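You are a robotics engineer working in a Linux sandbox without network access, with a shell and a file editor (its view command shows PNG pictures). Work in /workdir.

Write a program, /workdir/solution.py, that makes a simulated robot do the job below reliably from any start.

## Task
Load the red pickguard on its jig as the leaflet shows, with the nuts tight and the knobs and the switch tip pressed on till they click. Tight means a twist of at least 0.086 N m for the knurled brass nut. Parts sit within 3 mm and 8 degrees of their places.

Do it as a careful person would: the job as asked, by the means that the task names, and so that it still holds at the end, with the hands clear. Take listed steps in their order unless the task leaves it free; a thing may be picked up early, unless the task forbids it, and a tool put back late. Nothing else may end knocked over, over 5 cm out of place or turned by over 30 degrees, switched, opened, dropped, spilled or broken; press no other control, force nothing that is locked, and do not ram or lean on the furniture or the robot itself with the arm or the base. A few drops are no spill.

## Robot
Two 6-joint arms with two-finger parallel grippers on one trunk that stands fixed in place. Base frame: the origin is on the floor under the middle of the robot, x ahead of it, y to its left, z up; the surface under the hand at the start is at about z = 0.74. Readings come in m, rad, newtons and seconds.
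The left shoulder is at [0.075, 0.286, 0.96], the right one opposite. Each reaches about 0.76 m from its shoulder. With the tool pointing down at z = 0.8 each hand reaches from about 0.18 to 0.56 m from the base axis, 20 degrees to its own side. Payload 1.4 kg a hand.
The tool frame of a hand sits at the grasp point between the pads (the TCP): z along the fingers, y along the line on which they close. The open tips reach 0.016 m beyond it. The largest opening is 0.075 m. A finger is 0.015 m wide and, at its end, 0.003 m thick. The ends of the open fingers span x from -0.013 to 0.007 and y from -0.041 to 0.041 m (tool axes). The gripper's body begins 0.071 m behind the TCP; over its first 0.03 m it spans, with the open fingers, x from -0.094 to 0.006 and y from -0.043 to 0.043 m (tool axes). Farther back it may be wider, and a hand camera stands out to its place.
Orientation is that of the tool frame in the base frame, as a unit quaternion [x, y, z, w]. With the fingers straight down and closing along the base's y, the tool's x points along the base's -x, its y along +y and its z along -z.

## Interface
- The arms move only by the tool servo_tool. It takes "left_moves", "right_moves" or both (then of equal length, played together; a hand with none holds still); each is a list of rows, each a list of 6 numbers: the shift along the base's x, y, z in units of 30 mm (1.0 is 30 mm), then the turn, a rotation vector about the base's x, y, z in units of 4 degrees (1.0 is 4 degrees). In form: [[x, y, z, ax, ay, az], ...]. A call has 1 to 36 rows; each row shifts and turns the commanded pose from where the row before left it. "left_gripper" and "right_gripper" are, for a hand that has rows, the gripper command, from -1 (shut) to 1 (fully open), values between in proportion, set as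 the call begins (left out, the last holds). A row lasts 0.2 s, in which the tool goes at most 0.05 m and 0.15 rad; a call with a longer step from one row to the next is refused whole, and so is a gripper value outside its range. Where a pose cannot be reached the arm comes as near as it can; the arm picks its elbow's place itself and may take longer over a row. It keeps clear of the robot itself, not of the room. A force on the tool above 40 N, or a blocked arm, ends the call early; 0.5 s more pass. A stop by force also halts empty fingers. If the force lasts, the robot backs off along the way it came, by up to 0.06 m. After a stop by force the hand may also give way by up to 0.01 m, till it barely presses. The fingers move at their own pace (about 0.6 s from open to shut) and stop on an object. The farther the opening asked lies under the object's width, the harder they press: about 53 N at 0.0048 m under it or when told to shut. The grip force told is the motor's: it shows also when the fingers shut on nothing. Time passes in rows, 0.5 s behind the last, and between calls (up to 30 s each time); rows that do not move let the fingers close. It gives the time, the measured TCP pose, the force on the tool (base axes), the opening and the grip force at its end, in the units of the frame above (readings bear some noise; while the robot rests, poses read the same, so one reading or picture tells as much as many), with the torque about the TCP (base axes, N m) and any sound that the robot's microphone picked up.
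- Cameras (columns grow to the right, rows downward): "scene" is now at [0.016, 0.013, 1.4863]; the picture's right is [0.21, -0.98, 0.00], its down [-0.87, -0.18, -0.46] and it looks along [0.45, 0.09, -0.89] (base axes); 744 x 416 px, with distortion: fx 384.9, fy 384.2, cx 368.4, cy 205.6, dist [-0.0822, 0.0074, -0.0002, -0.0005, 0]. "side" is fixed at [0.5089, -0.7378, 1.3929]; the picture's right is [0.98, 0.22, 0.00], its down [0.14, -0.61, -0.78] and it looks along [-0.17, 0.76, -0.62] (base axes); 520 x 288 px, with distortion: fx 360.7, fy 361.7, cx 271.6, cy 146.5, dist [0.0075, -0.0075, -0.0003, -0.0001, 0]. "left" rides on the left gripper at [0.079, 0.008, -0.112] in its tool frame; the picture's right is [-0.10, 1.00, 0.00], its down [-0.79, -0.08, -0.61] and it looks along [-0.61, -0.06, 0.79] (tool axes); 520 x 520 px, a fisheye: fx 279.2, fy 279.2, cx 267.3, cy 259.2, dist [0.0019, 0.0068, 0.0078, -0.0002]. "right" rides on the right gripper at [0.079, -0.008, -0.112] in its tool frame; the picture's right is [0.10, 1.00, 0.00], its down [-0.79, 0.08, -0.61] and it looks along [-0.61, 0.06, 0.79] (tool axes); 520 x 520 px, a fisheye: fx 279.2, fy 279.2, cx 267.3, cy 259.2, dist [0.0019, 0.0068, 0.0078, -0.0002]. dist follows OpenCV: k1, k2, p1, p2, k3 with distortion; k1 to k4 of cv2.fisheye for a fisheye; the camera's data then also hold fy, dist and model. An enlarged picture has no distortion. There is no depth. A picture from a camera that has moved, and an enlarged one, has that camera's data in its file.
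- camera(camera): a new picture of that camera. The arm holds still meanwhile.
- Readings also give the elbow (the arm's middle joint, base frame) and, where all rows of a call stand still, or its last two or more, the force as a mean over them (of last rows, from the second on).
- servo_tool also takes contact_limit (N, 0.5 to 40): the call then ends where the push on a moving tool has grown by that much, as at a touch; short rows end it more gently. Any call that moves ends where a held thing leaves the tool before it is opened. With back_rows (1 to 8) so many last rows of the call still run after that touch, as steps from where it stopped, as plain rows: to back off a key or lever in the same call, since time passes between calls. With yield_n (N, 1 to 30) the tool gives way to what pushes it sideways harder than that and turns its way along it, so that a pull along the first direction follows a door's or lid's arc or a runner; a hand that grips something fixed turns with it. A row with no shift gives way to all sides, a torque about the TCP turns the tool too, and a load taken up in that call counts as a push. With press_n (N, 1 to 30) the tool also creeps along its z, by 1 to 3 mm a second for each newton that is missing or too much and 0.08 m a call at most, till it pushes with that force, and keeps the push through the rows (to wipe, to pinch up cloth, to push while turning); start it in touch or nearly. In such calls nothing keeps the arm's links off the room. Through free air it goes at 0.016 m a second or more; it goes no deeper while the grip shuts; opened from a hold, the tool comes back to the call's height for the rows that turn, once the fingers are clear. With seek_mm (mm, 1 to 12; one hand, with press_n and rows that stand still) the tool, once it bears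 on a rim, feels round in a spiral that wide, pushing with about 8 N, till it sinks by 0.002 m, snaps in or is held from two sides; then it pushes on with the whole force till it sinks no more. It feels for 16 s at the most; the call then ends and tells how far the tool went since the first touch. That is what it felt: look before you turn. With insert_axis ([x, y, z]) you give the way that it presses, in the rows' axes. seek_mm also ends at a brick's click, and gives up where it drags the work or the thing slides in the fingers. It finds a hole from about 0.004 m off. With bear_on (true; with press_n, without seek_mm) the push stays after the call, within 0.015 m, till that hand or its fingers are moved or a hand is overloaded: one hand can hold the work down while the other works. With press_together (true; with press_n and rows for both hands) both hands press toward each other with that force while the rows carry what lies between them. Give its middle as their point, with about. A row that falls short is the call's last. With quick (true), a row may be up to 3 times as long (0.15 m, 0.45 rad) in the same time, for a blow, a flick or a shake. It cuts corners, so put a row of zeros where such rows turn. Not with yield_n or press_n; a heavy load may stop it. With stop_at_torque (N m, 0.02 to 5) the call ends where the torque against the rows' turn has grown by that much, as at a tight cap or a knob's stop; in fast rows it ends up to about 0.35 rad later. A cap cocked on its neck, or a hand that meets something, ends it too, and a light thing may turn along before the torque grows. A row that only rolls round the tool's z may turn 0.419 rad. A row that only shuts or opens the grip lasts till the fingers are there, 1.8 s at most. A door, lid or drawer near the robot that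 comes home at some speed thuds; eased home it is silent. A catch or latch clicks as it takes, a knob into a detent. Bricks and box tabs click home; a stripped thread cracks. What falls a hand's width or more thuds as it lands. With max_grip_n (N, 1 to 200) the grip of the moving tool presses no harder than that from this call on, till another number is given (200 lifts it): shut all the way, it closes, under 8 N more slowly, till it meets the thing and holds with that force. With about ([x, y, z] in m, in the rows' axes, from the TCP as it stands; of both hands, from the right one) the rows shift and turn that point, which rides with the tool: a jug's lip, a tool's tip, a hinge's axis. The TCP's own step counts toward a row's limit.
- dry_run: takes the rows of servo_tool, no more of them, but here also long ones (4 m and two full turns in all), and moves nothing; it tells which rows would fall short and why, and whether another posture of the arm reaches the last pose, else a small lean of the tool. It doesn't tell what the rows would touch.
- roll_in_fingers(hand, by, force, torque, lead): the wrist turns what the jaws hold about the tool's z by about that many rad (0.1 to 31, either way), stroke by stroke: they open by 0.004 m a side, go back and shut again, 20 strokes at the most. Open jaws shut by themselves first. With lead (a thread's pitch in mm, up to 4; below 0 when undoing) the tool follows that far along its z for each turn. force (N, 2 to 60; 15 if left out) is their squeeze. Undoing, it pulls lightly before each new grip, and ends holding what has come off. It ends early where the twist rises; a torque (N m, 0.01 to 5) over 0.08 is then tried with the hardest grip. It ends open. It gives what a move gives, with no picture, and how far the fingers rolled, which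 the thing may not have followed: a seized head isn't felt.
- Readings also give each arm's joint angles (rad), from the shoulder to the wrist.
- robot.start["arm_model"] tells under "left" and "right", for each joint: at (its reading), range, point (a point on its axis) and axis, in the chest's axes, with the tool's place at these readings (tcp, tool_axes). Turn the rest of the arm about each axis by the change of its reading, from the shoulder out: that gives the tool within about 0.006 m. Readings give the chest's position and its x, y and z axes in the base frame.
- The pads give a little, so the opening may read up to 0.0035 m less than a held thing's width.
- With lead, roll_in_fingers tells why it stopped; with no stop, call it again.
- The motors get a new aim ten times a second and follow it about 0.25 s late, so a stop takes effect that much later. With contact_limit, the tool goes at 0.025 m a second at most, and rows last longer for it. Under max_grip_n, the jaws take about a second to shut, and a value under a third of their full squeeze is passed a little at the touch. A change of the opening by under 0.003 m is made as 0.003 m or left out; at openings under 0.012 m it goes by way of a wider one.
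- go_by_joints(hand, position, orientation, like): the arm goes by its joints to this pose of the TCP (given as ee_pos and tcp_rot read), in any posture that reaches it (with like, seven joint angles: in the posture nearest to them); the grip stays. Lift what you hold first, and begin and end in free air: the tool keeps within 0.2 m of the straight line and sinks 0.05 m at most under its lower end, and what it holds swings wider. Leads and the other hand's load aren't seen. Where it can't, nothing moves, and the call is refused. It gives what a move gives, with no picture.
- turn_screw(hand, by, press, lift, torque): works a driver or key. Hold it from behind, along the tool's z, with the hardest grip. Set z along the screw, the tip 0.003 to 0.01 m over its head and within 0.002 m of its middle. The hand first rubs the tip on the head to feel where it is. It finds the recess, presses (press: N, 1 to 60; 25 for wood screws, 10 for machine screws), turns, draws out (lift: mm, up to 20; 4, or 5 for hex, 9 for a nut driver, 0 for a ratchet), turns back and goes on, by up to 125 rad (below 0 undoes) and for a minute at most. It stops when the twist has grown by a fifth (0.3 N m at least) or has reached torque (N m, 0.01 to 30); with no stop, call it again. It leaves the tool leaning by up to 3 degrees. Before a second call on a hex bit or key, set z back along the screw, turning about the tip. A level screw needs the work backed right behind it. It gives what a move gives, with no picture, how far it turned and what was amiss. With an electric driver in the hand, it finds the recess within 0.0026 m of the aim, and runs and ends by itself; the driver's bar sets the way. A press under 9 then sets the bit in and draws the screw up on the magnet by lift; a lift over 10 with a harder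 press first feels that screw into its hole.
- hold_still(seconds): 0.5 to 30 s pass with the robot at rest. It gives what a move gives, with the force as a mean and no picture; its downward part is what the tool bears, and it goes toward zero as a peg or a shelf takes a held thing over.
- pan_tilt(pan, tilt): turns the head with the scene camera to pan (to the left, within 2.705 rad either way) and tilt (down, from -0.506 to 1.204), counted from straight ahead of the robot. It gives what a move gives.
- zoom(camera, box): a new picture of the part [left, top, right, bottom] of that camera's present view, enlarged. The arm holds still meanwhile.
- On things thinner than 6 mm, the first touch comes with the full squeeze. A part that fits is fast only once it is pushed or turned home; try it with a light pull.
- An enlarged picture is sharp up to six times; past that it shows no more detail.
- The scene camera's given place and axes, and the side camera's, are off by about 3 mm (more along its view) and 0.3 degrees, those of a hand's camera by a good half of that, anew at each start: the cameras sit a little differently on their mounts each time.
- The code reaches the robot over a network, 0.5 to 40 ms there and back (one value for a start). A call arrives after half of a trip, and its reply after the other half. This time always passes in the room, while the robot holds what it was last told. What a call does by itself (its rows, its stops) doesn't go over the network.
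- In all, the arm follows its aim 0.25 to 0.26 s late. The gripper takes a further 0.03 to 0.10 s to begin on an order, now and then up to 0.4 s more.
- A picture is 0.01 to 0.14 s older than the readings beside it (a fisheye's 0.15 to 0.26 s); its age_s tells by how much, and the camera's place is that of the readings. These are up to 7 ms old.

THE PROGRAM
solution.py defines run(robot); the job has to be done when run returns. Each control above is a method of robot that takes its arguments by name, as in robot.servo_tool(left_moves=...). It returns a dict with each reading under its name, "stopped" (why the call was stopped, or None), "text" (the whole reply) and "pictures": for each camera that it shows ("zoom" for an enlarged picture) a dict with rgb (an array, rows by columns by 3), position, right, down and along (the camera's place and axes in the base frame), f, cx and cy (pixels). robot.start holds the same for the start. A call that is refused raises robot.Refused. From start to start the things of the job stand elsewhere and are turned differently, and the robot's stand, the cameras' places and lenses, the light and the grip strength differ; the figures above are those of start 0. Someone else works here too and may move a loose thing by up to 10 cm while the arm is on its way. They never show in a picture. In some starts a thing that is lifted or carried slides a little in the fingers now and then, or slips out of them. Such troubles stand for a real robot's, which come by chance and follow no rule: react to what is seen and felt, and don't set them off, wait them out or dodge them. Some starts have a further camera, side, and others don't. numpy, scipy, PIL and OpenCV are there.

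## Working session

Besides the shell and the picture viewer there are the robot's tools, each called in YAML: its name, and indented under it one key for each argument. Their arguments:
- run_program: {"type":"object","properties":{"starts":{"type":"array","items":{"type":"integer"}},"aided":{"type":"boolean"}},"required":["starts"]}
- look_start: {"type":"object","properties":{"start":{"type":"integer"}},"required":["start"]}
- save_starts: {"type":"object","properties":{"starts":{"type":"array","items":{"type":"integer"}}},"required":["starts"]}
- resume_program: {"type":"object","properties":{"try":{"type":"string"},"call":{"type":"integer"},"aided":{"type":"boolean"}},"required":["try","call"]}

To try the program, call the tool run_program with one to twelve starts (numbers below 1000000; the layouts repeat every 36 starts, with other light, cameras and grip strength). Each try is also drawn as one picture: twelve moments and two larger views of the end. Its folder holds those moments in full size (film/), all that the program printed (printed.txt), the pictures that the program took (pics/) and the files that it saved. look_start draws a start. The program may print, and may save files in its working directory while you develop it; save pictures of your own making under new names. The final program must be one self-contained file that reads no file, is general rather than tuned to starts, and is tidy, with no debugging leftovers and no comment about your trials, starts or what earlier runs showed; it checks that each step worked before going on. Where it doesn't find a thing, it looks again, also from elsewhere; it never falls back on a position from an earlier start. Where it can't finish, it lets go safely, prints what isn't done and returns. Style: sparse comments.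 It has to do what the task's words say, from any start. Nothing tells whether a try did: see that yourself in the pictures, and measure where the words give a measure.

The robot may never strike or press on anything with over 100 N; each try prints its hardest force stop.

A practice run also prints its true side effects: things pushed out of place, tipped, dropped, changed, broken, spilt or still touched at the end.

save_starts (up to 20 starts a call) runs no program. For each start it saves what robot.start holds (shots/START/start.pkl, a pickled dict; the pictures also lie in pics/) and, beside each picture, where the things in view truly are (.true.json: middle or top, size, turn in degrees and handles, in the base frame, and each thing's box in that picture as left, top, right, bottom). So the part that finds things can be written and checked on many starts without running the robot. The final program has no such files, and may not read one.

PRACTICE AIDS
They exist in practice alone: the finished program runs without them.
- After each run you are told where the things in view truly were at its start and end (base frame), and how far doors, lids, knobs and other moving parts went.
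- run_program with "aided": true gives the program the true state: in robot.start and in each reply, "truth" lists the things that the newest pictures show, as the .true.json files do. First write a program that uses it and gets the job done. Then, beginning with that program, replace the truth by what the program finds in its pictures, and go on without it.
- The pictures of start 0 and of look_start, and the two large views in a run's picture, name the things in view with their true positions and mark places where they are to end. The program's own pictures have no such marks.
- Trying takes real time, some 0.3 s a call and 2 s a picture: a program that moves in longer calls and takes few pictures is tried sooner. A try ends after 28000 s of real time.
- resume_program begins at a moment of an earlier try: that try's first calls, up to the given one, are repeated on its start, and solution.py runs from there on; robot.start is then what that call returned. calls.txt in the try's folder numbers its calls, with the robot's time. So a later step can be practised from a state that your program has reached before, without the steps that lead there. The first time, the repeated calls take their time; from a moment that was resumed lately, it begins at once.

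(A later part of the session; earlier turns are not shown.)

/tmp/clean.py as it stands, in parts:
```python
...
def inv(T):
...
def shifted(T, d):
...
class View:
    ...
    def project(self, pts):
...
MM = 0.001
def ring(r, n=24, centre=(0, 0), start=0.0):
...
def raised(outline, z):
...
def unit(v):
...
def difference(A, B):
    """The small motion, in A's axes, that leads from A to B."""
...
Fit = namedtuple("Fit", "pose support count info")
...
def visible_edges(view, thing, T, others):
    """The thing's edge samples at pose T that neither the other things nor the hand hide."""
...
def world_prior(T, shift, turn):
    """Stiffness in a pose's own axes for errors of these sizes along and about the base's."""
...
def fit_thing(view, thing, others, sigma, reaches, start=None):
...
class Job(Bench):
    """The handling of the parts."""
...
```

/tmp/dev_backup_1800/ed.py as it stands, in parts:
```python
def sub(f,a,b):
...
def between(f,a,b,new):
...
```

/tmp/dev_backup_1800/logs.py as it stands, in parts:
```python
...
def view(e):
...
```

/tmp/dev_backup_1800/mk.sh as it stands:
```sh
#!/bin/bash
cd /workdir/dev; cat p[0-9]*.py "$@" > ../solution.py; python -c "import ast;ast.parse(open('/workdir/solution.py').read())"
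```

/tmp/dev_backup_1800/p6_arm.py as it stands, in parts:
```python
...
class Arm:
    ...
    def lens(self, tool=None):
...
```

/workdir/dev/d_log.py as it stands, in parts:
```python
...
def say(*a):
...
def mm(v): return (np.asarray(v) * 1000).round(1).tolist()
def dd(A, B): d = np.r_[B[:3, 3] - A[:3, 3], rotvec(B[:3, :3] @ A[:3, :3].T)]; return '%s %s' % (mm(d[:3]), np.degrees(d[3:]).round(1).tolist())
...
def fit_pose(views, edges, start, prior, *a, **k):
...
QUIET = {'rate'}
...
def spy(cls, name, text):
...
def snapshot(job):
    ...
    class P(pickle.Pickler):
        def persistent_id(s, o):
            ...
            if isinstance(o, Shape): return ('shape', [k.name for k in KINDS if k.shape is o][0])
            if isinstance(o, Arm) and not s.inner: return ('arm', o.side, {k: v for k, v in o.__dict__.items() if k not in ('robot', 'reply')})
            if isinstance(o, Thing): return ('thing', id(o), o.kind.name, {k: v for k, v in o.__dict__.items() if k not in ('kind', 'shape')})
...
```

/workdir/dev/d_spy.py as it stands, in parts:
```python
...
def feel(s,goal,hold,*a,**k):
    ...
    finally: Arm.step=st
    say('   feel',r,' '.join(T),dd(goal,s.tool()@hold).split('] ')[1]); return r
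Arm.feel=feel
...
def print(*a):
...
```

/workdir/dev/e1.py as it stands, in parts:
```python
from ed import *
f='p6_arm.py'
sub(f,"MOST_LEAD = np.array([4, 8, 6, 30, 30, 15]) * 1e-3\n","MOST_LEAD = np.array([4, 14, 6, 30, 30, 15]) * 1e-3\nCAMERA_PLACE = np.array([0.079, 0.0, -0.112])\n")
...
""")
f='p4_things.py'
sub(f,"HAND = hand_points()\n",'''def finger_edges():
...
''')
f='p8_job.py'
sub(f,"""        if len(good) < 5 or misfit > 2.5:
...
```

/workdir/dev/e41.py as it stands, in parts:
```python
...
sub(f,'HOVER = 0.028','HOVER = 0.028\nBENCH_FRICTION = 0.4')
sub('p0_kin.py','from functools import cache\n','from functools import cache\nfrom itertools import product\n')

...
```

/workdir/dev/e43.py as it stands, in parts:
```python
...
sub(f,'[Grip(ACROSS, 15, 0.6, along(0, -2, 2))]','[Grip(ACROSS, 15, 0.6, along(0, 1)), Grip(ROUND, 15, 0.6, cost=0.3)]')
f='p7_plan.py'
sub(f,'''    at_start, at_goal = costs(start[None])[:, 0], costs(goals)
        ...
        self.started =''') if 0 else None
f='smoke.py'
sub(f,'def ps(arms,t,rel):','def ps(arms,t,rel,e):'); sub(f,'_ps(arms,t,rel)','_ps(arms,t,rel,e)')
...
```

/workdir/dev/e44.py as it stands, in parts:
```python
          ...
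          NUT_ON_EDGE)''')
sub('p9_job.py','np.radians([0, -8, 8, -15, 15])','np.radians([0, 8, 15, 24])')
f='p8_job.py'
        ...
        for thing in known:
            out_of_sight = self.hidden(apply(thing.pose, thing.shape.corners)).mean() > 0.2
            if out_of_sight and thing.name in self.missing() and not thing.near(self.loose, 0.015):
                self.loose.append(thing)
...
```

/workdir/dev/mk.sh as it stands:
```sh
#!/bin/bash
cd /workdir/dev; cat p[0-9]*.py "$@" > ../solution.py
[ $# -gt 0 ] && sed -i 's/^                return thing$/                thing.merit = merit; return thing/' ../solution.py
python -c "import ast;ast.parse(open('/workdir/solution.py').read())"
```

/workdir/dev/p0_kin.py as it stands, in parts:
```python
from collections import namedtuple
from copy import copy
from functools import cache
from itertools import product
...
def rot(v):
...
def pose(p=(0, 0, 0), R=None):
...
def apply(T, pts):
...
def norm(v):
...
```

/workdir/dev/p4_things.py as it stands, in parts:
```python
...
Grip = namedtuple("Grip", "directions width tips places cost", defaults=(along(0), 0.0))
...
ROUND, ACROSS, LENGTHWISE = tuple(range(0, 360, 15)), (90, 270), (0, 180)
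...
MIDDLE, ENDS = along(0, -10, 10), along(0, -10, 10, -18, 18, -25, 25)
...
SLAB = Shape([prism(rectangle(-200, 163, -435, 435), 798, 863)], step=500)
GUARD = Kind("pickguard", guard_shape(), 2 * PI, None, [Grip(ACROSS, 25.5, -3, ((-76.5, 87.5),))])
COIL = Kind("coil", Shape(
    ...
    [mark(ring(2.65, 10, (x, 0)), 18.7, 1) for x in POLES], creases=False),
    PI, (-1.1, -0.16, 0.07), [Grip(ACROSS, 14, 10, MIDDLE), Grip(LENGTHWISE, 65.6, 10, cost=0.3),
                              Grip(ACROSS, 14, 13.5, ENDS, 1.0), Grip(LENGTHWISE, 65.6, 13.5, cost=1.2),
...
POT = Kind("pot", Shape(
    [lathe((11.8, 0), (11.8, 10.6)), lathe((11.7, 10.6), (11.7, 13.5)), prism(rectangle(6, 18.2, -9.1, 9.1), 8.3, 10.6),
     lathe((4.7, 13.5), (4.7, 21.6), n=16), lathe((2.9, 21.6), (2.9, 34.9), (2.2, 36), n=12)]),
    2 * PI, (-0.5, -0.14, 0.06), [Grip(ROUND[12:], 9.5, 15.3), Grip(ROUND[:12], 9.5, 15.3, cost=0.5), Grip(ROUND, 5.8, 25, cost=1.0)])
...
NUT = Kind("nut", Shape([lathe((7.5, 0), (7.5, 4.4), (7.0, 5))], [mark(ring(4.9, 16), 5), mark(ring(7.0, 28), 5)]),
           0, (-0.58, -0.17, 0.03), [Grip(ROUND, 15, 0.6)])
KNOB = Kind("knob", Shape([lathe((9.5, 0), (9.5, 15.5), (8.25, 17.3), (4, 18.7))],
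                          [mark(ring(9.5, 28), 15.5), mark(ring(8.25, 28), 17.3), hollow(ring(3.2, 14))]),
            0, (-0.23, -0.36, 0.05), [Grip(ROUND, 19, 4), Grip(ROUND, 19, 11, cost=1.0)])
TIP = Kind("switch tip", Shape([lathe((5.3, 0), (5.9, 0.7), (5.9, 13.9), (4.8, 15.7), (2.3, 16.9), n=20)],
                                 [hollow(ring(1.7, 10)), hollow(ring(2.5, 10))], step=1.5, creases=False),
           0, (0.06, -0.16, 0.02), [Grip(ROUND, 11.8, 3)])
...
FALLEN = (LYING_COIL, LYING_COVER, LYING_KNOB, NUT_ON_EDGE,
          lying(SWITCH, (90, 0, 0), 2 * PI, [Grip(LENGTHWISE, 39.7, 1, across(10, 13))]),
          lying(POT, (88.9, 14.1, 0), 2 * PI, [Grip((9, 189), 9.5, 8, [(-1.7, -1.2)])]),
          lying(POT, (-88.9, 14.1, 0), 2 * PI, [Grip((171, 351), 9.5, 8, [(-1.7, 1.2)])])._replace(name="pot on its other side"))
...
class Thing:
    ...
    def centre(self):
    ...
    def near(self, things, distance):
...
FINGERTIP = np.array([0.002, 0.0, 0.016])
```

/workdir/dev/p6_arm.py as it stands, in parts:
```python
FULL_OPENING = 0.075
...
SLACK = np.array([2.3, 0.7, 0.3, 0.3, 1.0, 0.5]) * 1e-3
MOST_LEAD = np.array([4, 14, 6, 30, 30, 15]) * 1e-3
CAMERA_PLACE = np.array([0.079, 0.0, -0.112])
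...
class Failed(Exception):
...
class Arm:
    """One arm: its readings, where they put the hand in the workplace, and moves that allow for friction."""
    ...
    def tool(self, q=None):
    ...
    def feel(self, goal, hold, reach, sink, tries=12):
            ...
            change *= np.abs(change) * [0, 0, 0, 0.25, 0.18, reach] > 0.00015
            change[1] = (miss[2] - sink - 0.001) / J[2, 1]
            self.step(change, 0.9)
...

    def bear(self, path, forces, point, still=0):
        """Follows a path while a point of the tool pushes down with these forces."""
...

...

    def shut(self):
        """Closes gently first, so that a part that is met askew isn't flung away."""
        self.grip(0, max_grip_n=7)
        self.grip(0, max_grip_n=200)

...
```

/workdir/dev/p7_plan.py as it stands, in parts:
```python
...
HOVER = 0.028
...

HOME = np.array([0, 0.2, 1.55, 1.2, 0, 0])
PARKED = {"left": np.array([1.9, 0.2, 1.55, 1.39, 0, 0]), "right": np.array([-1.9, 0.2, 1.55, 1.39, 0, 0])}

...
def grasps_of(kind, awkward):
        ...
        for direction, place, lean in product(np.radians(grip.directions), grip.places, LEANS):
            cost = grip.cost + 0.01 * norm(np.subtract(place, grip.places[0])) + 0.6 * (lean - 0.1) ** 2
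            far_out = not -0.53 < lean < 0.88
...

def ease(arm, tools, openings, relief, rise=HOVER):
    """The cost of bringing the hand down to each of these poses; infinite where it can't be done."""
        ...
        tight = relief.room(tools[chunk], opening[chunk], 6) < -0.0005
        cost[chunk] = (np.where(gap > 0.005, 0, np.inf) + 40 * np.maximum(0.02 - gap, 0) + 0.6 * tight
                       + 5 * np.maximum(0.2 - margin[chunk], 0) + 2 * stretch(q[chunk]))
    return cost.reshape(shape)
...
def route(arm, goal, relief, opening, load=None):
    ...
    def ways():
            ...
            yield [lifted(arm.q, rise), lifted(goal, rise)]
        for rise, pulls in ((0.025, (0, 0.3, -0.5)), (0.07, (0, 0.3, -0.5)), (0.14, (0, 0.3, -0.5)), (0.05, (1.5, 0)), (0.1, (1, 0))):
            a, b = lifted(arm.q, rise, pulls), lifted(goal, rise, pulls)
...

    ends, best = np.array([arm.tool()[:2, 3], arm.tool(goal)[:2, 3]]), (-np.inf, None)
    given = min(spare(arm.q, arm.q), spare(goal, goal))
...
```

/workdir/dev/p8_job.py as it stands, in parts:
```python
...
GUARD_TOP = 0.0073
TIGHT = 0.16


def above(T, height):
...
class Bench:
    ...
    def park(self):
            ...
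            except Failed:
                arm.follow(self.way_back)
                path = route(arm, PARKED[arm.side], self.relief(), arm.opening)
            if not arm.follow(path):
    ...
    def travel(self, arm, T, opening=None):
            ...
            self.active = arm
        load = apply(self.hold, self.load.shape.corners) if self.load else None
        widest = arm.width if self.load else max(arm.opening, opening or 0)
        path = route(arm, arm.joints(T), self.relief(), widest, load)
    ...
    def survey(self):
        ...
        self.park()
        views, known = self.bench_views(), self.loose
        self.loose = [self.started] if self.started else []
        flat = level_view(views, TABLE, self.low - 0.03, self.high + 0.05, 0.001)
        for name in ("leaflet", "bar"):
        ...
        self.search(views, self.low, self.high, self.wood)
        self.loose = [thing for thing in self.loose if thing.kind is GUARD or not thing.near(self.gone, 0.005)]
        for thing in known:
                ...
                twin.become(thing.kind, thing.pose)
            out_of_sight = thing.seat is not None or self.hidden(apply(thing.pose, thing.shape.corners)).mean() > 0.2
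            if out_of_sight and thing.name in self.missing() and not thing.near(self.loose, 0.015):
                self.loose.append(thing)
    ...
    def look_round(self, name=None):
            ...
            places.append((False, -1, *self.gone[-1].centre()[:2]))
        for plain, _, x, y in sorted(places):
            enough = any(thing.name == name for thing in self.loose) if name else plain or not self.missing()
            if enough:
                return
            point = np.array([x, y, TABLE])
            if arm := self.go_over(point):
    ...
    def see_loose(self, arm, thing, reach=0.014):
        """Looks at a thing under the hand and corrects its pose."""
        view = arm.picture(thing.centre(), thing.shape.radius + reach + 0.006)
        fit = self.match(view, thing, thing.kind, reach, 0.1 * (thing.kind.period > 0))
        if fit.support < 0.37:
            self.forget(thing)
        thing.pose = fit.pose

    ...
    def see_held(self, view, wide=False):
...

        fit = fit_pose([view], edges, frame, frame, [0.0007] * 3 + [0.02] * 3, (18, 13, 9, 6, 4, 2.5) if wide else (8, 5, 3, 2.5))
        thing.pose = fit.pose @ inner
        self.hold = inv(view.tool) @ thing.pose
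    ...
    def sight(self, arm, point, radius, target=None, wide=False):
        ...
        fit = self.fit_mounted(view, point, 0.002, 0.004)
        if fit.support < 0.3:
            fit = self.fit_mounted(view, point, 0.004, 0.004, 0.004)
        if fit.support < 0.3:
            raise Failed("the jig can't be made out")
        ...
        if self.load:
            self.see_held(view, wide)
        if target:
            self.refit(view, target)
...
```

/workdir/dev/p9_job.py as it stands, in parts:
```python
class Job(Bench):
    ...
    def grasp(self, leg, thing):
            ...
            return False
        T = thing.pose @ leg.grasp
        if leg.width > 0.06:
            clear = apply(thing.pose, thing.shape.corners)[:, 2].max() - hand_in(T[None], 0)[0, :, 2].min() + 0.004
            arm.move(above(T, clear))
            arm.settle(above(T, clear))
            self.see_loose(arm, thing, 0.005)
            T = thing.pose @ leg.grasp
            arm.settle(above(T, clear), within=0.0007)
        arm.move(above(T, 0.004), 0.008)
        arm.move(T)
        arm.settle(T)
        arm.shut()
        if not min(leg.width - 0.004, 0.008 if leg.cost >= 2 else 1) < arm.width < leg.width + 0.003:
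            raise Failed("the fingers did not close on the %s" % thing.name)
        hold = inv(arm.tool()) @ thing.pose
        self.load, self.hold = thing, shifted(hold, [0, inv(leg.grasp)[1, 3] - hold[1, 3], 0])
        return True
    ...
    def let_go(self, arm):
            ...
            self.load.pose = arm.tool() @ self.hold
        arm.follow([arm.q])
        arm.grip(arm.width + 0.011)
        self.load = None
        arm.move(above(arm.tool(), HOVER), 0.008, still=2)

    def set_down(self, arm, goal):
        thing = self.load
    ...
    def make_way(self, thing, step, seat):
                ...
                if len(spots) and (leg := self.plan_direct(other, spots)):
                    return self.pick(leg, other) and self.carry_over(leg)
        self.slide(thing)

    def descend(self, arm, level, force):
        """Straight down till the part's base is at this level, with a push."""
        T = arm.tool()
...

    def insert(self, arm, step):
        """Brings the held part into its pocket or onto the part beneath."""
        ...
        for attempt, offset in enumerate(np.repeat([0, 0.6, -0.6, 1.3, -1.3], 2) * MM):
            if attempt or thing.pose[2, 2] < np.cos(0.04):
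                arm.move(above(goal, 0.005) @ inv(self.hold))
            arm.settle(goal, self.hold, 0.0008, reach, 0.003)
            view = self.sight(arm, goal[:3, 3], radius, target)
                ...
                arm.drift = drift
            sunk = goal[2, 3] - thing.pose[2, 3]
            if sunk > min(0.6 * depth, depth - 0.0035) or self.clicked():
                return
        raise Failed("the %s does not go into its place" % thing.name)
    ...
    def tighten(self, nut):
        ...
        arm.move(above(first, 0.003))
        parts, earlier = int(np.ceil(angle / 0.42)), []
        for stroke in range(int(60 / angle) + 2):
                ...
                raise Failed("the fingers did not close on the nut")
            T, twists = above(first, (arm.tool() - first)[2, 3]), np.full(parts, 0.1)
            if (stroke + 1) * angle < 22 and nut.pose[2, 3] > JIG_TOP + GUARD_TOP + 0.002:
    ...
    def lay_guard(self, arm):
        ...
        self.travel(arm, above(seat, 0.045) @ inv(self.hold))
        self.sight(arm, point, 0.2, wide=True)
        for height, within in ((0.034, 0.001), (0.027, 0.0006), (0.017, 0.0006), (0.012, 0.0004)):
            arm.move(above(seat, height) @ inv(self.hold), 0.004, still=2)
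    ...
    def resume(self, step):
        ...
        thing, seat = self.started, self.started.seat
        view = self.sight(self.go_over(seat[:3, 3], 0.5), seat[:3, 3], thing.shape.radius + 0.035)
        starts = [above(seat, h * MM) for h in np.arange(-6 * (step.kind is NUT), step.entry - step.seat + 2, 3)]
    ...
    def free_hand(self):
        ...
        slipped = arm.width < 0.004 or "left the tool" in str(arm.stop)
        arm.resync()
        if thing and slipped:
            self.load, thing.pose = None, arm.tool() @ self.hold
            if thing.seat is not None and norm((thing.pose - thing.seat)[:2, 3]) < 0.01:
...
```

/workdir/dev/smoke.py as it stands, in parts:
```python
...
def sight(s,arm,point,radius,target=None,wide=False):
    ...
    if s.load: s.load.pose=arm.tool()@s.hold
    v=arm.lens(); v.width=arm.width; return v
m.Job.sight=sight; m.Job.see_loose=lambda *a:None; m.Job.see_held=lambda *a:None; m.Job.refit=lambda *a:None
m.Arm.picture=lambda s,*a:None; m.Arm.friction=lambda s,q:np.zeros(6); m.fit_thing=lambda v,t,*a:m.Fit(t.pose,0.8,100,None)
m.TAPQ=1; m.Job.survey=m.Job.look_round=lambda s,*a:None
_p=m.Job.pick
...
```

```bash
cd /workdir/dev; cat > e2.py <<'EOF'
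from ed import *
f='p6_arm.py'
sub(f,"MOST_LEAD = np.array([4, 14,","MOST_LEAD = np.array([4, 10,")
sub(f,'''    def shut(self):
        """Closes gently first, so that a part that is met askew isn't flung away."""
''','''    def relax(self):
        self.follow([self.q])

    def shut(self):
        """Closes gently first, so that a part that is met askew isn't flung away."""
        self.relax()
''')
f='p4_things.py'
sub(f,"[Grip(ACROSS, 25.5, -3, ((-76.5, 87.5),))]","[Grip((87, 267), 25.5, -3, ((-78, 87.5),))]")
sub(f,"[Grip(ACROSS, 14, 10, MIDDLE), Grip(LENGTHWISE, 65.6, 10, cost=0.3),","[Grip(ACROSS, 14, 11.5, MIDDLE), Grip(LENGTHWISE, 65.6, 11.5, cost=0.3),")
f='p7_plan.py'
sub(f,"HOME = np.array([0, 0.2, 1.55, 1.2, 0, 0])\n","TUCKED = ([0.35, 1.55, 1.0], [0.0, 1.55, 1.4])\n")
between(f,"        for rise, pulls in ((0.025","    ends, best =",'''        lifts = ((0.025, (0, 0.3, -0.5)), (0.07, (0, 0.3, -0.5)), (0.14, (0, 0.3, -0.5)), (0.05, (1.5, 0)), (0.1, (1, 0)))
        for (rise, pulls), tuck in product(lifts, TUCKED):
            a, b = lifted(arm.q, rise, pulls), lifted(goal, rise, pulls)
            first, last = (np.r_[q[0], tuck, q[4:]] for q in (a, b))
            yield from ([a, b], [a, (first + last) / 2, b], [a, first, last, b])

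''')
sub(f,"0.6 * (lean - 0.1) ** 2","0.8 * (lean + 0.05) ** 2")
sub(f,'''def ease(arm''','''def blind(tools, rise):
    """Whether the robot's platform hides the place of the fingertips from the camera of a hand this much higher."""
    tips, sights = tools[:, :3, :3] @ FINGERTIP + tools[:, :3, 3], tools[:, :3, :3] @ (CAMERA_PLACE - FINGERTIP) + [0, 0, rise]
    share = np.minimum((SLAB_HIGH[2] - tips[:, 2]) / np.maximum(sights[:, 2], 0.001), 1)
    return (np.abs(tips + share[:, None] * sights)[:, :2] < SLAB_HIGH[:2] + 0.012).all(1)


def ease(arm''')
sub(f,"""+ 0.6 * tight
                       + 5""","""+ 0.6 * tight
                       + blind(tools[chunk], rise) + 5""")
f='p8_job.py'
sub(f,"""                arm.follow(self.way_back)
                path""","""                way_back, self.way_back = self.way_back, []
                arm.follow(way_back or [arm.q])
                path""")
sub(f,"""        load = apply(self.hold, self.load.shape.corners) if self.load else None
""","""        arm.resync()
        load = apply(self.hold, self.load.shape.corners) if self.load else None
""")
sub(f,"""        views, known = self.bench_views(), self.loose
        self.loose = [self.started] if self.started else []
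""","""        views, known = self.bench_views(), self.loose
        self.loose = [thing for thing in known if thing.seat is not None and norm((thing.pose - thing.seat)[:2, 3]) < 0.03]
""")
sub(f,"""thing.kind is GUARD or not thing.near(self.gone, 0.005)]""","""thing.kind is GUARD or thing in known or not thing.near(self.gone, 0.005)]""")
sub(f,"""            out_of_sight = thing.seat is not None or self.hidden(apply(thing.pose, thing.shape.corners)).mean() > 0.2
""","""            out_of_sight = self.hidden(apply(thing.pose, thing.shape.corners)).mean() > 0.2
""")
sub(f,"""        for plain, _, x, y in sorted(places):
            enough""","""        for plain, _, x, y in sorted(places):
            for thing in [thing for thing in self.loose if thing.unsure and thing.kind in FALLEN]:
                with suppress(Failed):
                    self.inspect(thing)
            enough""")
sub(f,"""        view = arm.picture(thing.centre(), thing.shape.radius + reach + 0.006)
""","""        view = arm.picture(thing.centre(), thing.shape.radius + reach + 0.006)
        if len(visible_edges(view, thing, thing.pose, self.things())) < 12:
            return
""")
between(f,"        fit = fit_pose([view], edges, frame, frame, [0.0007]","        thing.pose = fit.pose @ inner",'''        fit = fit_pose([view], edges, frame, frame, [0.0007] * 3 + [0.02] * 3, WIDE if wide else (8, 5, 3, 2.5))
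        if fit.support < 0.5 or (wide and thing.kind is GUARD):
            turns = product((-0.05, 0, 0.05), repeat=3) if thing.kind is GUARD else np.outer(np.arange(-3, 4), [0, 0.13, 0])
            other = max((fit_pose([view], edges, T, T, [0.0015] * 3 + [0.03] * 3, WIDE) for T in (frame @ pose(R=rot(turn)) for turn in turns)),
                        key=lambda fit: fit.support)
            fit = other if other.support > fit.support + 0.07 else fit
''')
sub(f,"TIGHT = 0.16\n","TIGHT = 0.16\nWIDE = (18, 13, 9, 6, 4, 2.5)\n")
sub(f,"""        if fit.support < 0.3:
            fit = self.fit_mounted(view, point, 0.004, 0.004, 0.004)
""","""        if fit.support < 0.55:
            fit = max(fit, self.fit_mounted(view, point, 0.004, 0.004, 0.004), key=lambda fit: fit.support)
""")
sub(f,"""            self.see_held(view, wide)
""","""            view.held = self.see_held(view, wide)
""")
sub('p0_kin.py',"from copy import copy\n","from contextlib import suppress\nfrom copy import copy\n")
EOF
python e2.py; ./mk.sh d_log.py d_spy.py d_main.py; cat /tmp/t70a.txt /tmp/t70b.txt | grep -v "^038"; cat > t72.py <<'EOF'
from t69 import *
m.fit_pose=m._fit_pose
for r in sys.argv[1:]:
  for o in pickle.load(open(f'/tmp/held{r}.pkl','rb')):
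    v=view_of(o); job=m.Job.__new__(m.Job); job.mounted=[m.Thing(K[n],T) for n,T in o['things']]; job.loose=[]; job.fixtures={}; job.load=m.Thing(K[o['kind']],None); job.hold=o['hold']
    if 'after' not in o: continue
    f=m.Job.see_held(job,v,o['wide'])
    if abs(f.support-o['sup'])>0.01: print(r,o['call'],o['kind'],o['wide'],'%.2f -> %.2f n %d'%(o['sup'],f.support,f.count),rel(o['after'],job.hold))
EOF
python t72.py 39 74 40 46
```

```text
39 38
46 136
74 71
40 84
39 429 pot False 0.32 -> 0.48 n 138 [ 0.3 -0.4 -0.1 -0.  22.2  1. ]
74 349 cover True 0.50 -> 0.59 n 83 [ 0.  -0.2  2.3  0.3  6.4  0.2]
74 394 pot True 0.28 -> 0.57 n 88 [-0.8 -0.5 -0.6  0.2 -1.2  0.4]
74 462 pot True 0.29 -> 0.54 n 91 [-1.  -0.  -0.7  0.2 -1.2 -0.9]
74 466 pot False 0.31 -> 0.56 n 90 [-0.7 -0.1 -0.8  0.  -0.5 -0.5]
40 514 nut True 0.38 -> 0.49 n 47 [  0.3   0.5   0.8   0.2 -14.   -0. ]
40 1174 lying switch tip True 0.34 -> 0.64 n 26 [  0.6   0.4  -0.2  -0.2 -14.9   0.3]
40 1199 switch tip True 0.23 -> 0.60 n 17 [ 0.7  1.3  0.7 -0.4 -7.5  0.2]
40 1207 switch tip False 0.42 -> 0.53 n 22 [-0.2  0.3 -0.3 -0.  14.9  0. ]
40 1231 switch tip False 0.31 -> 0.48 n 22 [-0.1  0.7  0.  -0.1 14.9  0. ]
40 1238 switch tip False 0.31 -> 0.48 n 13 [  0.5   0.8   0.4   0.  -14.9   0. ]
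40 1289 switch tip False 0.31 -> 0.62 n 17 [-0.1  1.3  0.3 -0.3 -0.1  0.1]
40 1292 switch tip False 0.32 -> 0.59 n 15 [-0.1  1.   0.2 -0.2 -7.6  0.1]
40 1305 switch tip False 0.47 -> 0.55 n 17 [ 0.4  0.5  0.1 -0.   0.1  0. ]
40 1356 lying switch tip True 0.36 -> 0.61 n 30 [ 1.2  0.9 -0.8 -0.1 -7.8  0.1]
46 410 switch True 0.40 -> 0.74 n 109 [  0.1  -2.    0.1  -0.7 -15.   -0. ]
46 414 switch False 0.37 -> 0.75 n 113 [  0.2  -2.2  -0.5  -0.5 -14.1   0.1]
46 430 switch False 0.48 -> 0.65 n 81 [ -0.2  -0.6   0.4  -0.4 -15.7  -0.2]
46 504 nut True 0.39 -> 0.61 n 54 [ -1.1  -0.9  -0.4   0.1 -14.9   0.1]
46 510 nut False 0.37 -> 0.60 n 54 [ -0.9  -1.2  -0.5   0.2 -22.2   0.1]
46 517 nut False 0.42 -> 0.55 n 54 [ -0.8  -1.2  -0.4   0.1 -22.4   0.1]
46 1117 knob True 0.37 -> 0.51 n 61 [ 0.3  1.1 -1.2  0.1  6.6  0.1]
46 1153 knob True 0.25 -> 0.33 n 68 [ -0.    0.1  -0.1   0.8 -23.2   0.2]
46 1161 knob False 0.20 -> 0.33 n 68 [  0.2  -0.    0.1   0.  -22.2   0. ]
46 1172 knob False 0.25 -> 0.35 n 62 [  0.8   0.2   0.5  -0.5 -14.9  -0.1]
46 1181 knob False 0.26 -> 0.35 n 62 [  1.   -0.4   0.3   0.3 -14.9   0. ]
46 1203 knob False 0.27 -> 0.36 n 59 [ 1.2  0.6  1.  -0.1  8.1  0. ]
46 1212 knob False 0.22 -> 0.59 n 64 [ 1.1 -0.3  3.   0.2  2.2 -0. ]
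46 1224 knob False 0.31 -> 0.58 n 61 [ 2.5 -0.5  1.2 -0.3  5.3 -0. ]
46 1233 knob False 0.25 -> 0.64 n 63 [ 1.2 -0.7  2.7  0.5  2.9 -0. ]
46 1245 knob False 0.30 -> 0.58 n 61 [ 2.7 -0.7  0.9 -0.   5.7 -0. ]
46 1254 knob False 0.27 -> 0.61 n 64 [ 0.9 -0.7  3.   0.5  2.5 -0.1]
46 1265 knob False 0.38 -> 0.59 n 62 [ 2.5 -0.6  1.1 -0.3  5.1 -0. ]
46 1274 knob False 0.28 -> 0.60 n 63 [ 1.3 -0.4  2.7  0.7  2.4 -0. ]
46 1288 knob False 0.30 -> 0.60 n 63 [ 1.4 -0.6  2.5 -0.1  2.5 -0. ]
46 1297 knob False 0.28 -> 0.60 n 63 [ 1.  -0.7  2.8  0.3  2.3 -0. ]
46 1319 knob False 0.27 -> 0.56 n 64 [ 1.  -1.2  3.   0.5  2.6 -0.1]
46 1328 knob False 0.28 -> 0.58 n 64 [ 0.7 -1.5  2.6 -0.   2.7 -0.1]
46 1350 knob False 0.27 -> 0.57 n 64 [ 0.5 -1.4  2.8 -0.   2.5 -0.1]
46 1359 knob False 0.29 -> 0.55 n 64 [ 0.4 -1.4  2.7  0.2  2.6 -0. ]
46 1381 knob False 0.31 -> 0.62 n 64 [-0.1 -1.5  2.3  0.3  2.5 -0.1]
46 1390 knob False 0.30 -> 0.58 n 64 [ 0.6 -1.1  1.  -0.1 -8.1 -0.1]
46 1412 knob False 0.41 -> 0.62 n 61 [ 0.5 -0.8  0.6  0.6  5.5 -0.1]
46 1555 switch tip True 0.43 -> 0.69 n 14 [ 0.2 -1.   0.4  0.  -7.5 -0. ]
46 1609 switch tip True 0.43 -> 0.56 n 13 [ 1.4 -0.   0.7 -0.  14.9  0. ]
46 1613 switch tip True 0.16 -> 0.42 n 11 [ 1.6 -0.6  1.1 -0.   7.3  0. ]
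46 1617 switch tip False 0.17 -> 0.47 n 11 [ 1.4 -0.4  1.  -0.1 -0.2  0. ]
46 1623 switch tip False 0.12 -> 0.56 n 6 [  0.6  -0.2   0.4  -0.  -15.    0. ]
46 1661 switch tip True 0.34 -> 0.74 n 14 [ 0.1  1.2 -0.  -0.2  0.2  0.1]
46 1836 switch tip False 0.48 -> 0.56 n 13 [ 0.1  0.1 -0.5 -0.2 -6.9  0. ]
```

```bash
cd /workdir/dev; cat > e3.py <<'EOF'
from ed import *
f='p8_job.py'
between(f,"        if fit.support < 0.5 or (wide and thing.kind is GUARD):","        thing.pose = fit.pose @ inner",'''        if fit.support < 0.5 or (wide and thing.kind is GUARD):
            turns = product((-0.05, 0, 0.05), repeat=3) if thing.kind is GUARD else np.outer(np.arange(-3, 4), [0, 0.13, 0])
            starts = [above(frame @ pose(R=rot(turn)), -drop) for turn in turns for drop in (0, 0.003, 0.006)[:1 if thing.kind is GUARD else 3]]
            fits = [fit_pose([view], edges, T, T, world_prior(T, [0.001, 0.001, 0.002], [0.03] * 3), WIDE) for T in starts]
            caution = (0.15 + 6 / max(fit.count, 1)) * np.array([20, 20, 20, 1, 1, 1])
            fit = max(fit._replace(support=fit.support + 0.04), *fits, key=lambda fit: fit.support - norm(caution * difference(frame, fit.pose)))
''')
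EOF
python e3.py; ./mk.sh d_log.py d_spy.py d_main.py; sed -i "s/abs(f.support-o\['sup'\])>0.01/abs(f.support-o['sup'])>0.045/; s/rel(o\['after'\],job.hold)/rel(o['hold'],job.hold),'down',-v.tool[2,:3]/" t72.py; time python t72.py 39 74 40 46 | grep -v -E "46 1(2[3-9]|3)"
```

```text
39 418 pot True 0.44 -> 0.49 n 139 [0.7 0.2 0.3 0.6 1.5 0.1] down [0.5 0.  0.8]
39 429 pot False 0.32 -> 0.47 n 131 [-0.2 -0.1 -0.4 -1.4 14.3  1.6] down [0.6 0.  0.8]
74 394 pot True 0.28 -> 0.57 n 90 [-1.2 -0.5 -2.2  0.1 -2.1  0.5] down [-0.  0.  1.]
74 462 pot True 0.29 -> 0.56 n 90 [-1.   0.1 -2.4  0.6 -1.8 -0.7] down [ 0. -0.  1.]
74 466 pot False 0.31 -> 0.58 n 90 [-0.7  0.2 -1.6  0.1 -1.2 -0.5] down [-0.  0.  1.]
74 492 pot True 0.47 -> 0.54 n 118 [-0.5 -0.2 -0.5 -0.8 -7.4 -0. ] down [0.7 0.  0.7]
40 514 nut True 0.38 -> 0.46 n 46 [-0.   0.3 -0.2 -0.3 -7.6  0. ] down [ 0.2 -0.   1. ]
40 521 nut False 0.41 -> 0.47 n 48 [-0.6 -0.6 -1.1  0.1  0.  -0. ] down [ 0.2 -0.   1. ]
40 1174 lying switch tip True 0.34 -> 0.63 n 26 [  0.6   0.9  -0.3  -0.5 -15.1   0.5] down [-0.4  0.   0.9]
40 1199 switch tip True 0.23 -> 0.60 n 17 [ 0.6  1.3  1.1 -0.6 -7.4  0.2] down [ 0.4 -0.   0.9]
40 1231 switch tip False 0.31 -> 0.40 n 16 [ 0.4  0.2  0.4 -0.1  0.2  0. ] down [ 0.3 -0.   0.9]
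40 1289 switch tip False 0.31 -> 0.39 n 18 [ 0.   0.1  1.2 -0.1 -0.1  0. ] down [ 0.4 -0.   0.9]
40 1292 switch tip False 0.32 -> 0.49 n 15 [ 0.1  1.   0.4 -0.2 -7.6  0.1] down [ 0.4 -0.   0.9]
40 1305 switch tip False 0.47 -> 0.54 n 17 [ 0.3  0.5  0.3 -0.2  0.1  0.1] down [ 0.3 -0.   0.9]
40 1356 lying switch tip True 0.36 -> 0.52 n 48 [ 0.2  1.   1.9 -0.3  1.   0.4] down [-0.4  0.   0.9]
46 410 switch True 0.40 -> 0.75 n 118 [ 0.  -1.6  1.7 -0.1 -7.9 -0.1] down [-0.2 -0.   1. ]
46 414 switch False 0.37 -> 0.75 n 110 [  0.3  -2.   -0.1  -0.5 -15.1  -0.2] down [-0.2 -0.   1. ]
46 430 switch False 0.48 -> 0.67 n 70 [-2.4 -1.8  3.7 -0.1 -2.3 -0.2] down [-0.2 -0.   1. ]
46 504 nut True 0.39 -> 0.58 n 54 [ -0.5  -0.8  -0.1   0.3 -22.2   0.1] down [-0.2  0.   1. ]
46 510 nut False 0.37 -> 0.55 n 54 [ -0.6  -0.6  -1.3   0.  -15.1  -0. ] down [-0.2  0.   1. ]
46 1117 knob True 0.37 -> 0.51 n 61 [-0.   1.2 -1.7  0.2  6.2  0.1] down [-0.2  0.   1. ]
46 1153 knob True 0.25 -> 0.66 n 64 [-0.   0.2  6.9  0.8 -0.6  0. ] down [-0.  0.  1.]
46 1161 knob False 0.20 -> 0.66 n 65 [-0.3  0.1  7.   1.  -0.5  0. ] down [-0. -0.  1.]
46 1172 knob False 0.25 -> 0.66 n 65 [-0.  -0.3  6.3  0.5  0.  -0. ] down [-0. -0.  1.]
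46 1181 knob False 0.26 -> 0.67 n 63 [-0.4  0.1  6.9  0.8 -0.5  0. ] down [-0.  0.  1.]
46 1203 knob False 0.27 -> 0.64 n 65 [-0.8 -0.3  6.8  0.9 -0.7  0. ] down [-0. -0.  1.]
46 1212 knob False 0.22 -> 0.63 n 66 [-0.5 -0.3  5.7  0.3  0.6  0. ] down [-0. -0.  1.]
46 1224 knob False 0.31 -> 0.60 n 65 [ 0.3 -0.2  3.4 -0.1  1.9 -0. ] down [-0. -0.  1.]
46 1412 knob False 0.41 -> 0.62 n 61 [ 0.6 -1.2  1.2 -0.2  5.5 -0.2] down [-0. -0.  1.]
46 1555 switch tip True 0.43 -> 0.71 n 13 [ 0.2 -1.   0.6  0.1 -7.5 -0. ] down [ 0.4 -0.   0.9]
46 1613 switch tip True 0.16 -> 0.43 n 12 [ 0.7 -0.4  1.9 -0.1 -0.1  0. ] down [-0.  0.  1.]
46 1617 switch tip False 0.17 -> 0.43 n 11 [ 0.7 -0.4  2.  -0.1 -0.1  0. ] down [-0. -0.  1.]
46 1623 switch tip False 0.12 -> 0.64 n 5 [-0.  -0.4  2.8 -0.1  0.   0. ] down [-0.  0.  1.]
46 1661 switch tip True 0.34 -> 0.74 n 14 [ 0.4  1.2  0.5 -0.3  0.4  0.2] down [0.2 0.  1. ]
46 1836 switch tip False 0.48 -> 0.56 n 13 [-0.6 -0.2  0.7 -0.  -0.2 -0. ] down [ 0.2 -0.   1. ]
real	0m52.501s
user	0m51.741s
sys	0m0.628s
```

```bash
cd /workdir/dev; cat > st2.py <<'EOF'
import glob,re,sys,collections
import numpy as np
S=collections.defaultdict(list)
for f in sorted(sum((glob.glob(f'/workdir/runs/{p}*/trace.txt') for p in sys.argv[1:]),[])):
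    last=None
    for l in open(f):
        if 'part-point' in l: last=np.array(eval(l[l.index('['):l.index(']')+1]))
        if 'FAILED' in l: last=None
        if 'SEATED' in l and last is not None: S[l.split('SEATED ')[1].split(' [')[0]].append([np.hypot(*last[:2]),last[2]]); last=None
for k,L in S.items(): L=np.array(L); print(k,len(L),'lat',np.percentile(L[:,0],[50,90,100]).round(1),'z',np.percentile(L[:,1],[0,10,50,90,100]).round(1))
EOF
python st2.py 037 038
```

```text
coil 32 lat [0.5 0.8 1.1] z [-8.7 -8.1 -7.9 -7.6 -7.2]
cover 28 lat [1.  1.7 2.3] z [-17.2 -15.2 -14.9 -14.5 -13.7]
pot 26 lat [0.6 1.2 1.6] z [-10.   -9.3  -8.1  -5.3  -4.5]
switch 7 lat [1.  2.6 4.6] z [-24.2 -24.1 -23.5 -21.8 -21.3]
nut 14 lat [1.1 2.4 3.3] z [-14.9 -14.2 -12.6 -10.5  -9.2]
knob 18 lat [1.  2.  3.8] z [-15.4 -15.3 -14.4 -12.8 -12.3]
switch tip 6 lat [1.8 2.8 3. ] z [-14.7 -12.9  -9.   -6.6  -5.9]
```

```bash
cd /workdir/dev; cat > e4.py <<'EOF'
from ed import *
f='p8_job.py'
sub(f,"for drop in (0, 0.003, 0.006)[:1 if thing.kind is GUARD else 3]]","for drop in drops]")
sub(f,"""            turns = product((-0.05, 0, 0.05), repeat=3) if thing.kind is GUARD else np.outer(np.arange(-3, 4), [0, 0.13, 0])
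""","""            turns, drops = ((product((-0.05, 0, 0.05), repeat=3), [0]) if thing.kind is GUARD
                            else (np.outer(np.arange(-3, 4), [0, 0.13, 0]), np.arange(-1, 4) * 0.003))
""")
sub(f,"WIDE = (","# How far aside a round part is set to rest on the rim of its place.\nRIMS = {POT.name: 0.0045, KNOB.name: 0.0062, TIP.name: 0.0039}\nWIDE = (")
f='p6_arm.py'
sub(f,"change[1] = (miss[2] - sink - 0.001) / J[2, 1]","change[1] = max(miss[2] - sink - 0.001, -0.003) / J[2, 1]")
sub(f,"    def bear(self",'''    def touch(self, goal, hold):
        """Lowers a held frame in short steps till it comes to rest near goal; tells whether it does."""
        heights = [(self.tool() @ hold)[2, 3]]
        while heights[-1] > goal[2, 3] - 0.006 and len(heights) < 12:
            self.feel(shifted(goal, [0, 0, heights[-1] - goal[2, 3]]), hold, 0.0, 0.001, 1)
            heights.append((self.tool() @ hold)[2, 3])
            if len(heights) > 3 and heights[-4] - heights[-1] < 0.001:
                return True
        return False

    def bear(self''')
f='p9_job.py'
between(f,"        T = thing.pose @ leg.grasp\n        if leg.width > 0.06:","        arm.shut()",'''        T = thing.pose @ leg.grasp
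        clear = apply(thing.pose, thing.shape.corners)[:, 2].max() - hand_in(T[None], 0)[0, :, 2].min() + 0.004
        for attempt, within in enumerate((0.002, 0.0025, 0.004)):
            arm.move(above(T, clear))
            arm.settle(above(T, clear), within=0.0015)
            if attempt or leg.width > 0.025:
                self.see_loose(arm, thing, 0.005)
                T = thing.pose @ leg.grasp
                arm.settle(above(T, clear), within=0.0007)
            arm.move(T, 0.005)
            arm.settle(T)
            if norm((arm.tool() - T)[:3, 3]) < within:
                break
        else:
            raise Failed("the fingers don't get round the %s" % thing.name)
''')
between(f,"        arm.follow([arm.q])\n        arm.grip(arm.width + 0.011)","        arm.move(above(arm.tool(), HOVER), 0.008, still=2)\n\n    def set_down",'''        wide = min(arm.width + 0.011, FULL_OPENING)
        arm.relax()
        arm.grip(wide)
        self.load = None
        if arm.width < wide - 0.003:
            arm.grip(arm.width - 0.001)
            arm.move(above(arm.tool(), 0.005))
            arm.grip(wide)
''')
sub(f,"""                    return self.pick(leg, other) and self.carry_over(leg)
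        self.slide(thing)
""","""                    return self.pick(leg, other) and self.carry_over(leg)
        if thing.kind is GUARD:
            raise Failed("the pickguard is out of reach")
        self.slide(thing)
""")
sub(f,"    def insert(self",'''    def gauge(self, arm, goal, radius):
        """Rests the held part on the rim of its place; that it then lies at this height tells how far it is from the camera."""
        thing, drift = self.load, arm.drift
        aside = unit(arm.tool()[:3, 1] * [1, 1, 0]) * RIMS[thing.name]
        rim = shifted(goal, -aside if aside @ goal[:3, 0] > 0 else aside)
        arm.move(above(rim, 0.004) @ inv(self.hold))
        arm.settle(above(rim, 0.004), self.hold, 0.0015, 0.0)
        if arm.touch(rim, self.hold):
            view = self.sight(arm, goal[:3, 3], radius)
            ray, error = (thing.pose - view.T)[:3, 3], np.clip((goal - thing.pose)[2, 3], -0.004, 0.004)
            self.hold = inv(view.tool) @ shifted(thing.pose, error * ray / ray[2])
        arm.drift = drift
        self.lift_to(arm, goal[2, 3] + 0.004)

    def lift_to(self, arm, level):
        arm.move(above(arm.tool(), max(level - (arm.tool() @ self.hold)[2, 3], 0.002)), 0.006)

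    def insert(self''')
between(f,"            if attempt or thing.pose[2, 2] < np.cos(0.04):","            arm.settle(goal, self.hold, 0.0008",'''            gauging = thing.name in RIMS and attempt % 2 == 0
            if attempt:
                self.lift_to(arm, goal[2, 3] + 0.004)
            if gauging:
                self.gauge(arm, goal, radius)
            if attempt or gauging or thing.pose[2, 2] < np.cos(0.04):
                arm.move(above(goal, 0.005) @ inv(self.hold))
''')
sub(f,"""            sunk = goal[2, 3] - thing.pose[2, 3]
            if sunk > min(0.6 * depth, depth - 0.0035) or self.clicked():
""","""            sunk, centred = goal[2, 3] - thing.pose[2, 3], thing.kind is NUT or norm((goal - thing.pose)[:2, 3]) < 0.003
            if (min(0.6 * depth, depth - 0.0035) if centred else depth - 0.003) < sunk < depth + 0.003 or self.clicked():
""")
between(f,"        parts, earlier = int(np.ceil(angle / 0.42)), []","            T, twists =",'''        parts, earlier, misses = int(np.ceil(angle / 0.42)), [], 0
        for stroke in range(int(60 / angle) + 4):
            arm.resync()
            if stroke < 2 or stroke % 2 or misses:
                arm.settle(first, reach=0.0)
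                view = self.sight(arm, axis, 0.04)
                fits = [fit_thing(view, nut, self.things(), [0.0004, 0.0004, 0.0015] + [0.01] * 3, (9, 5, 3), above(nut.seat, h))
                        for h in (0, -0.003, -0.0057)]
                nut.pose = max(fits, key=lambda fit: fit.support).pose
            arm.settle(first, within=0.0007, reach=0.0)
            arm.relax()
            arm.grip(0)
            misses = 0 if 0.011 < arm.width < 0.017 else misses + 1
            if misses > 2:
                raise Failed("the fingers did not close on the nut")
            if misses:
                arm.grip(0.027)
                arm.move(above(first, 0.01))
                arm.settle(above(first, 0.01), reach=0.0)
                arm.move(above(first, 0.002))
                continue
''')
sub(f,"""            arm.follow([arm.q])
            arm.grip(0.027)""","""            arm.relax()
            arm.grip(0.027)""")
sub(f,"""        self.sight(arm, point, 0.2, wide=True)
""","""        if self.sight(arm, point, 0.2, wide=True).held.support < 0.42:
            raise Failed("it can't be made out how the pickguard lies in the fingers")
""")
between(f,"        view = self.sight(self.go_over(seat[:3, 3], 0.5)","        if fit.support < 0.37:\n            self.forget(thing)\n        thing.pose, miss",'''        arm = self.go_over(seat[:3, 3], 0.5 - 0.2 * ((self.failures - 1) % 3))
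        if arm is None:
            raise Failed("the %s can't be looked at" % thing.name)
        view, tilt = self.sight(arm, seat[:3, 3], thing.shape.radius + 0.035), min(0.25, 0.006 / thing.shape.radius)
        starts = [above(seat, h * MM) for h in np.arange(-6 * (step.kind is NUT), step.entry - step.seat + 2, 3)]
        starts += [T @ pose(R=rot(turn)) for T in starts[1::max(1, len(starts) // 3)] for turn in raised(ring(tilt, 8), 0)]
        fit = max((fit_thing(view, thing, self.things(), [0.002, 0.002, 0.002, 0.1, 0.1, 0.05], WIDE, T) for T in starts),
                  key=lambda fit: fit.support + 0.01 * fit.pose[2, 2] / (1 - np.cos(tilt)) * 4 - 0.0)
''')
sub(f,"""        fit = max((fit_thing(view, thing, self.things(), [0.002, 0.002, 0.002, 0.1, 0.1, 0.05], WIDE, T) for T in starts),
                  key=lambda fit: fit.support + 0.01 * fit.pose[2, 2] / (1 - np.cos(tilt)) * 4 - 0.0)
""","""        fit = max((fit_thing(view, thing, self.things(), [0.002, 0.002, 0.002, 0.1, 0.1, 0.05], WIDE, T) for T in starts),
                  key=lambda fit: fit.support - 0.2 * norm(fit.pose[2, :2]))
""")
sub('smoke.py',"v=arm.lens(); v.width=arm.width; return v","v=m.copy(arm.first_view); v.T=v.tool=arm.tool(); v.T=v.T@arm.mount; v.width=arm.width; v.held=m.Fit(0,1,0,0); return v")
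EOF
python e4.py; cat >> d_spy.py <<'EOF'
spy(Arm,'touch',lambda s,r,goal,hold:'%s %s'%(r,dd(goal,s.tool()@hold)))
spy(Arm,'find_fingers',lambda s,r,v:s.tips_seen is not None and mm(s.tips_seen-FINGERTIP))
_gauge=Job.gauge
def gauge(s,arm,*a): h=s.hold; _gauge(s,arm,*a); say('   gauge',mm(s.hold[:3,3]-h[:3,3]))
Job.gauge=gauge
_held=Job.see_held
def held(s,view,wide=False):
    h=s.hold; QUIET.add('see_held')
    f=_held(s,view,wide); F=pose((0,0,0.01)); say('   see_held sup %.2f n %d'%(f.support,f.count),dd(np.eye(4),inv(F)@s.hold@inv(h)@F))
    MARKS.append((view.call,'see_held',view.project(apply(s.load.pose,visible_edges(view,s.load,s.load.pose,s.things())[:,:3])).astype(np.float32))); return f
Job.see_held=held
EOF
python - <<'EOF'
from ed import *
sub('d_spy.py',"    say('   feel',r,","    if a[-1]!=1: say('   feel',r,")
sub('d_log.py',"if k not in ('robot', 'reply')","if k not in ('robot', 'reply', 'first_view')")
sub('smoke.py',"m.TAPQ=1;","m.TAPQ=1; m.Arm.touch=lambda *a:True;")
EOF
./mk.sh d_log.py d_spy.py d_main.py; sed -n 1,12p res.py | cut -c1-250; export OMP_NUM_THREADS=1; (timeout 280 python -u smoke.py 0 > /tmp/s0.txt 2>&1 &); timeout 280 python -u smoke.py 5; cat /tmp/s0.txt
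```

```text
# python res.py RUN CALL -> d_res.py with the job's state at that call
import sys,pickle,base64,zlib,numpy as np
run,call=sys.argv[1],int(sys.argv[2])
d=pickle.load(open(f'/workdir/runs/{run}/log.pkl','rb'))
print(sorted(d['saved']))
st=dict(d.get('first') or d['start']); st['pictures']={c:dict(p,rgb=np.zeros_like(p['rgb'])) for c,p in st['pictures'].items()}
b=base64.b64encode(zlib.compress(pickle.dumps((st,d['saved'][call],call)))).decode()
open('d_res.py','w').write('''
def resumed(robot):
    import base64,zlib
    st,blob,n0=pickle.loads(zlib.decompress(base64.b64decode(%r)))
    now=robot.start; robot.start=st; robot.n0=n0; robot.first=st

== 5
coiL-0 90 Trouble: the coil does not go into its place
(i)coiL12 184 Trouble: the coil does not go into its place
(i)coiL-0 280 Trouble: the coil does not go into its place
(i)coiL12 374 Trouble: the coil does not go into its place
(i)coiL-0 469 Trouble: the coil does not go into its place
(i)coiL12 564 Trouble: the coil does not go into its place
(i)coiL-0 659 Trouble: the coil does not go into its place
FAILED the coil does not go into its place

sim 921 cpu 26 calls 670

== 0
coiR32 86 Trouble: the coil does not go into its place
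(i)coiL12 183 Trouble: the coil does not go into its place
(i)coiL-0 280 Trouble: the coil does not go into its place
(i)coiL-0 375 Trouble: the coil does not go into its place
(i)coiL-0 470 Trouble: the coil does not go into its place
(i)coiL-0 565 Trouble: the coil does not go into its place
```

```bash
cd /workdir/dev; sed -n 1,22p ../pics/trace.txt | cut -c1-170
```

```text
1 1 ! go_by_joints 
2 6 ! servo_tool 
3 7 ! go_by_joints 
4 12 ! servo_tool 
4 12 STEP 1 coil
4 12 PICK coil right [294.0, -292.4, 740.0] w 14.0 lean 32 final
5 13 ! go_by_joints 
6 20 ! servo_tool 
7 21 ! servo_tool 
7 21    move (1) [-0.0, 0.0, -0.0] [0.0, 0.0, -0.0]
7 21    settle (0) err 0.0 at [-0.0, 0.0, -0.0] [0.0, 0.0, -0.0]
8 22 ! servo_tool 
8 22    move (1) [-0.0, 0.0, -0.0] [0.0, 0.0, -0.0]
8 22    settle (0) err 0.0 at [-0.0, 0.0, -0.0] [0.0, 0.0, -0.0]
9 23 ! servo_tool 
10 24 ! servo_tool 
10 24    grip (1) 14.0
11 25 ! servo_tool 
11 25    grip (1) 14.0
12 27 ! servo_tool 
12 27    move (1) [-0.0, -0.0, -0.0] [-0.0, 0.0, -0.0]
```

```bash
cd /workdir/dev; grep -v "! " ../pics/trace.txt | sed -n 9,22p | cut -c1-170
```

```text
11 25    grip (1) 14.0
12 27    move (1) [-0.0, -0.0, -0.0] [-0.0, 0.0, -0.0]
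16 39    move (1) [-0.0, -0.0, -0.0] [-0.0, 0.0, -0.0]
17 40    settle (1) err 0.1 at [0.6, 0.6, 3.0] [-0.0, 0.0, -0.0]
18 42    settle (1) err 0.1 at [0.4, 0.3, 2.0] [-0.1, 0.1, -0.0]
20 43    feel True -0.4,-0.3,-1.0 -0.5,-0.5,-2.9 [-0.4, 0.4, -0.0]
21 45    descend (1) f 1.5 above -8.3 z -17.3 F [0, 0, 0] snapsnapsnapsnapsnapsnapsnapsnapsnap
22 48    move (1) [-0.0, -0.0, -0.0] [-0.0, 0.0, -0.0]
23 48    move (1) [-0.0, -0.0, -0.0] [-0.0, 0.0, -0.0]
24 49    settle (1) err 0.0 at [0.9, 0.8, 3.8] [0.1, -0.2, -0.0]
25 51    settle (1) err 0.1 at [0.5, 0.4, 2.0] [0.7, 0.2, 0.0]
27 52    feel True -0.3,-0.3,-1.0 -0.5,-0.5,-2.9 [0.5, 0.5, 0.0]
28 54    descend (1) f 1.5 above -8.5 z -17.5 F [0, 0, 0] snapsnapsnapsnapsnapsnapsnapsnapsnapsnapsnapsnapsnapsnapsnapsnap
29 56    move (1) [-0.0, -0.0, -0.0] [-0.0, 0.0, -0.0]
```

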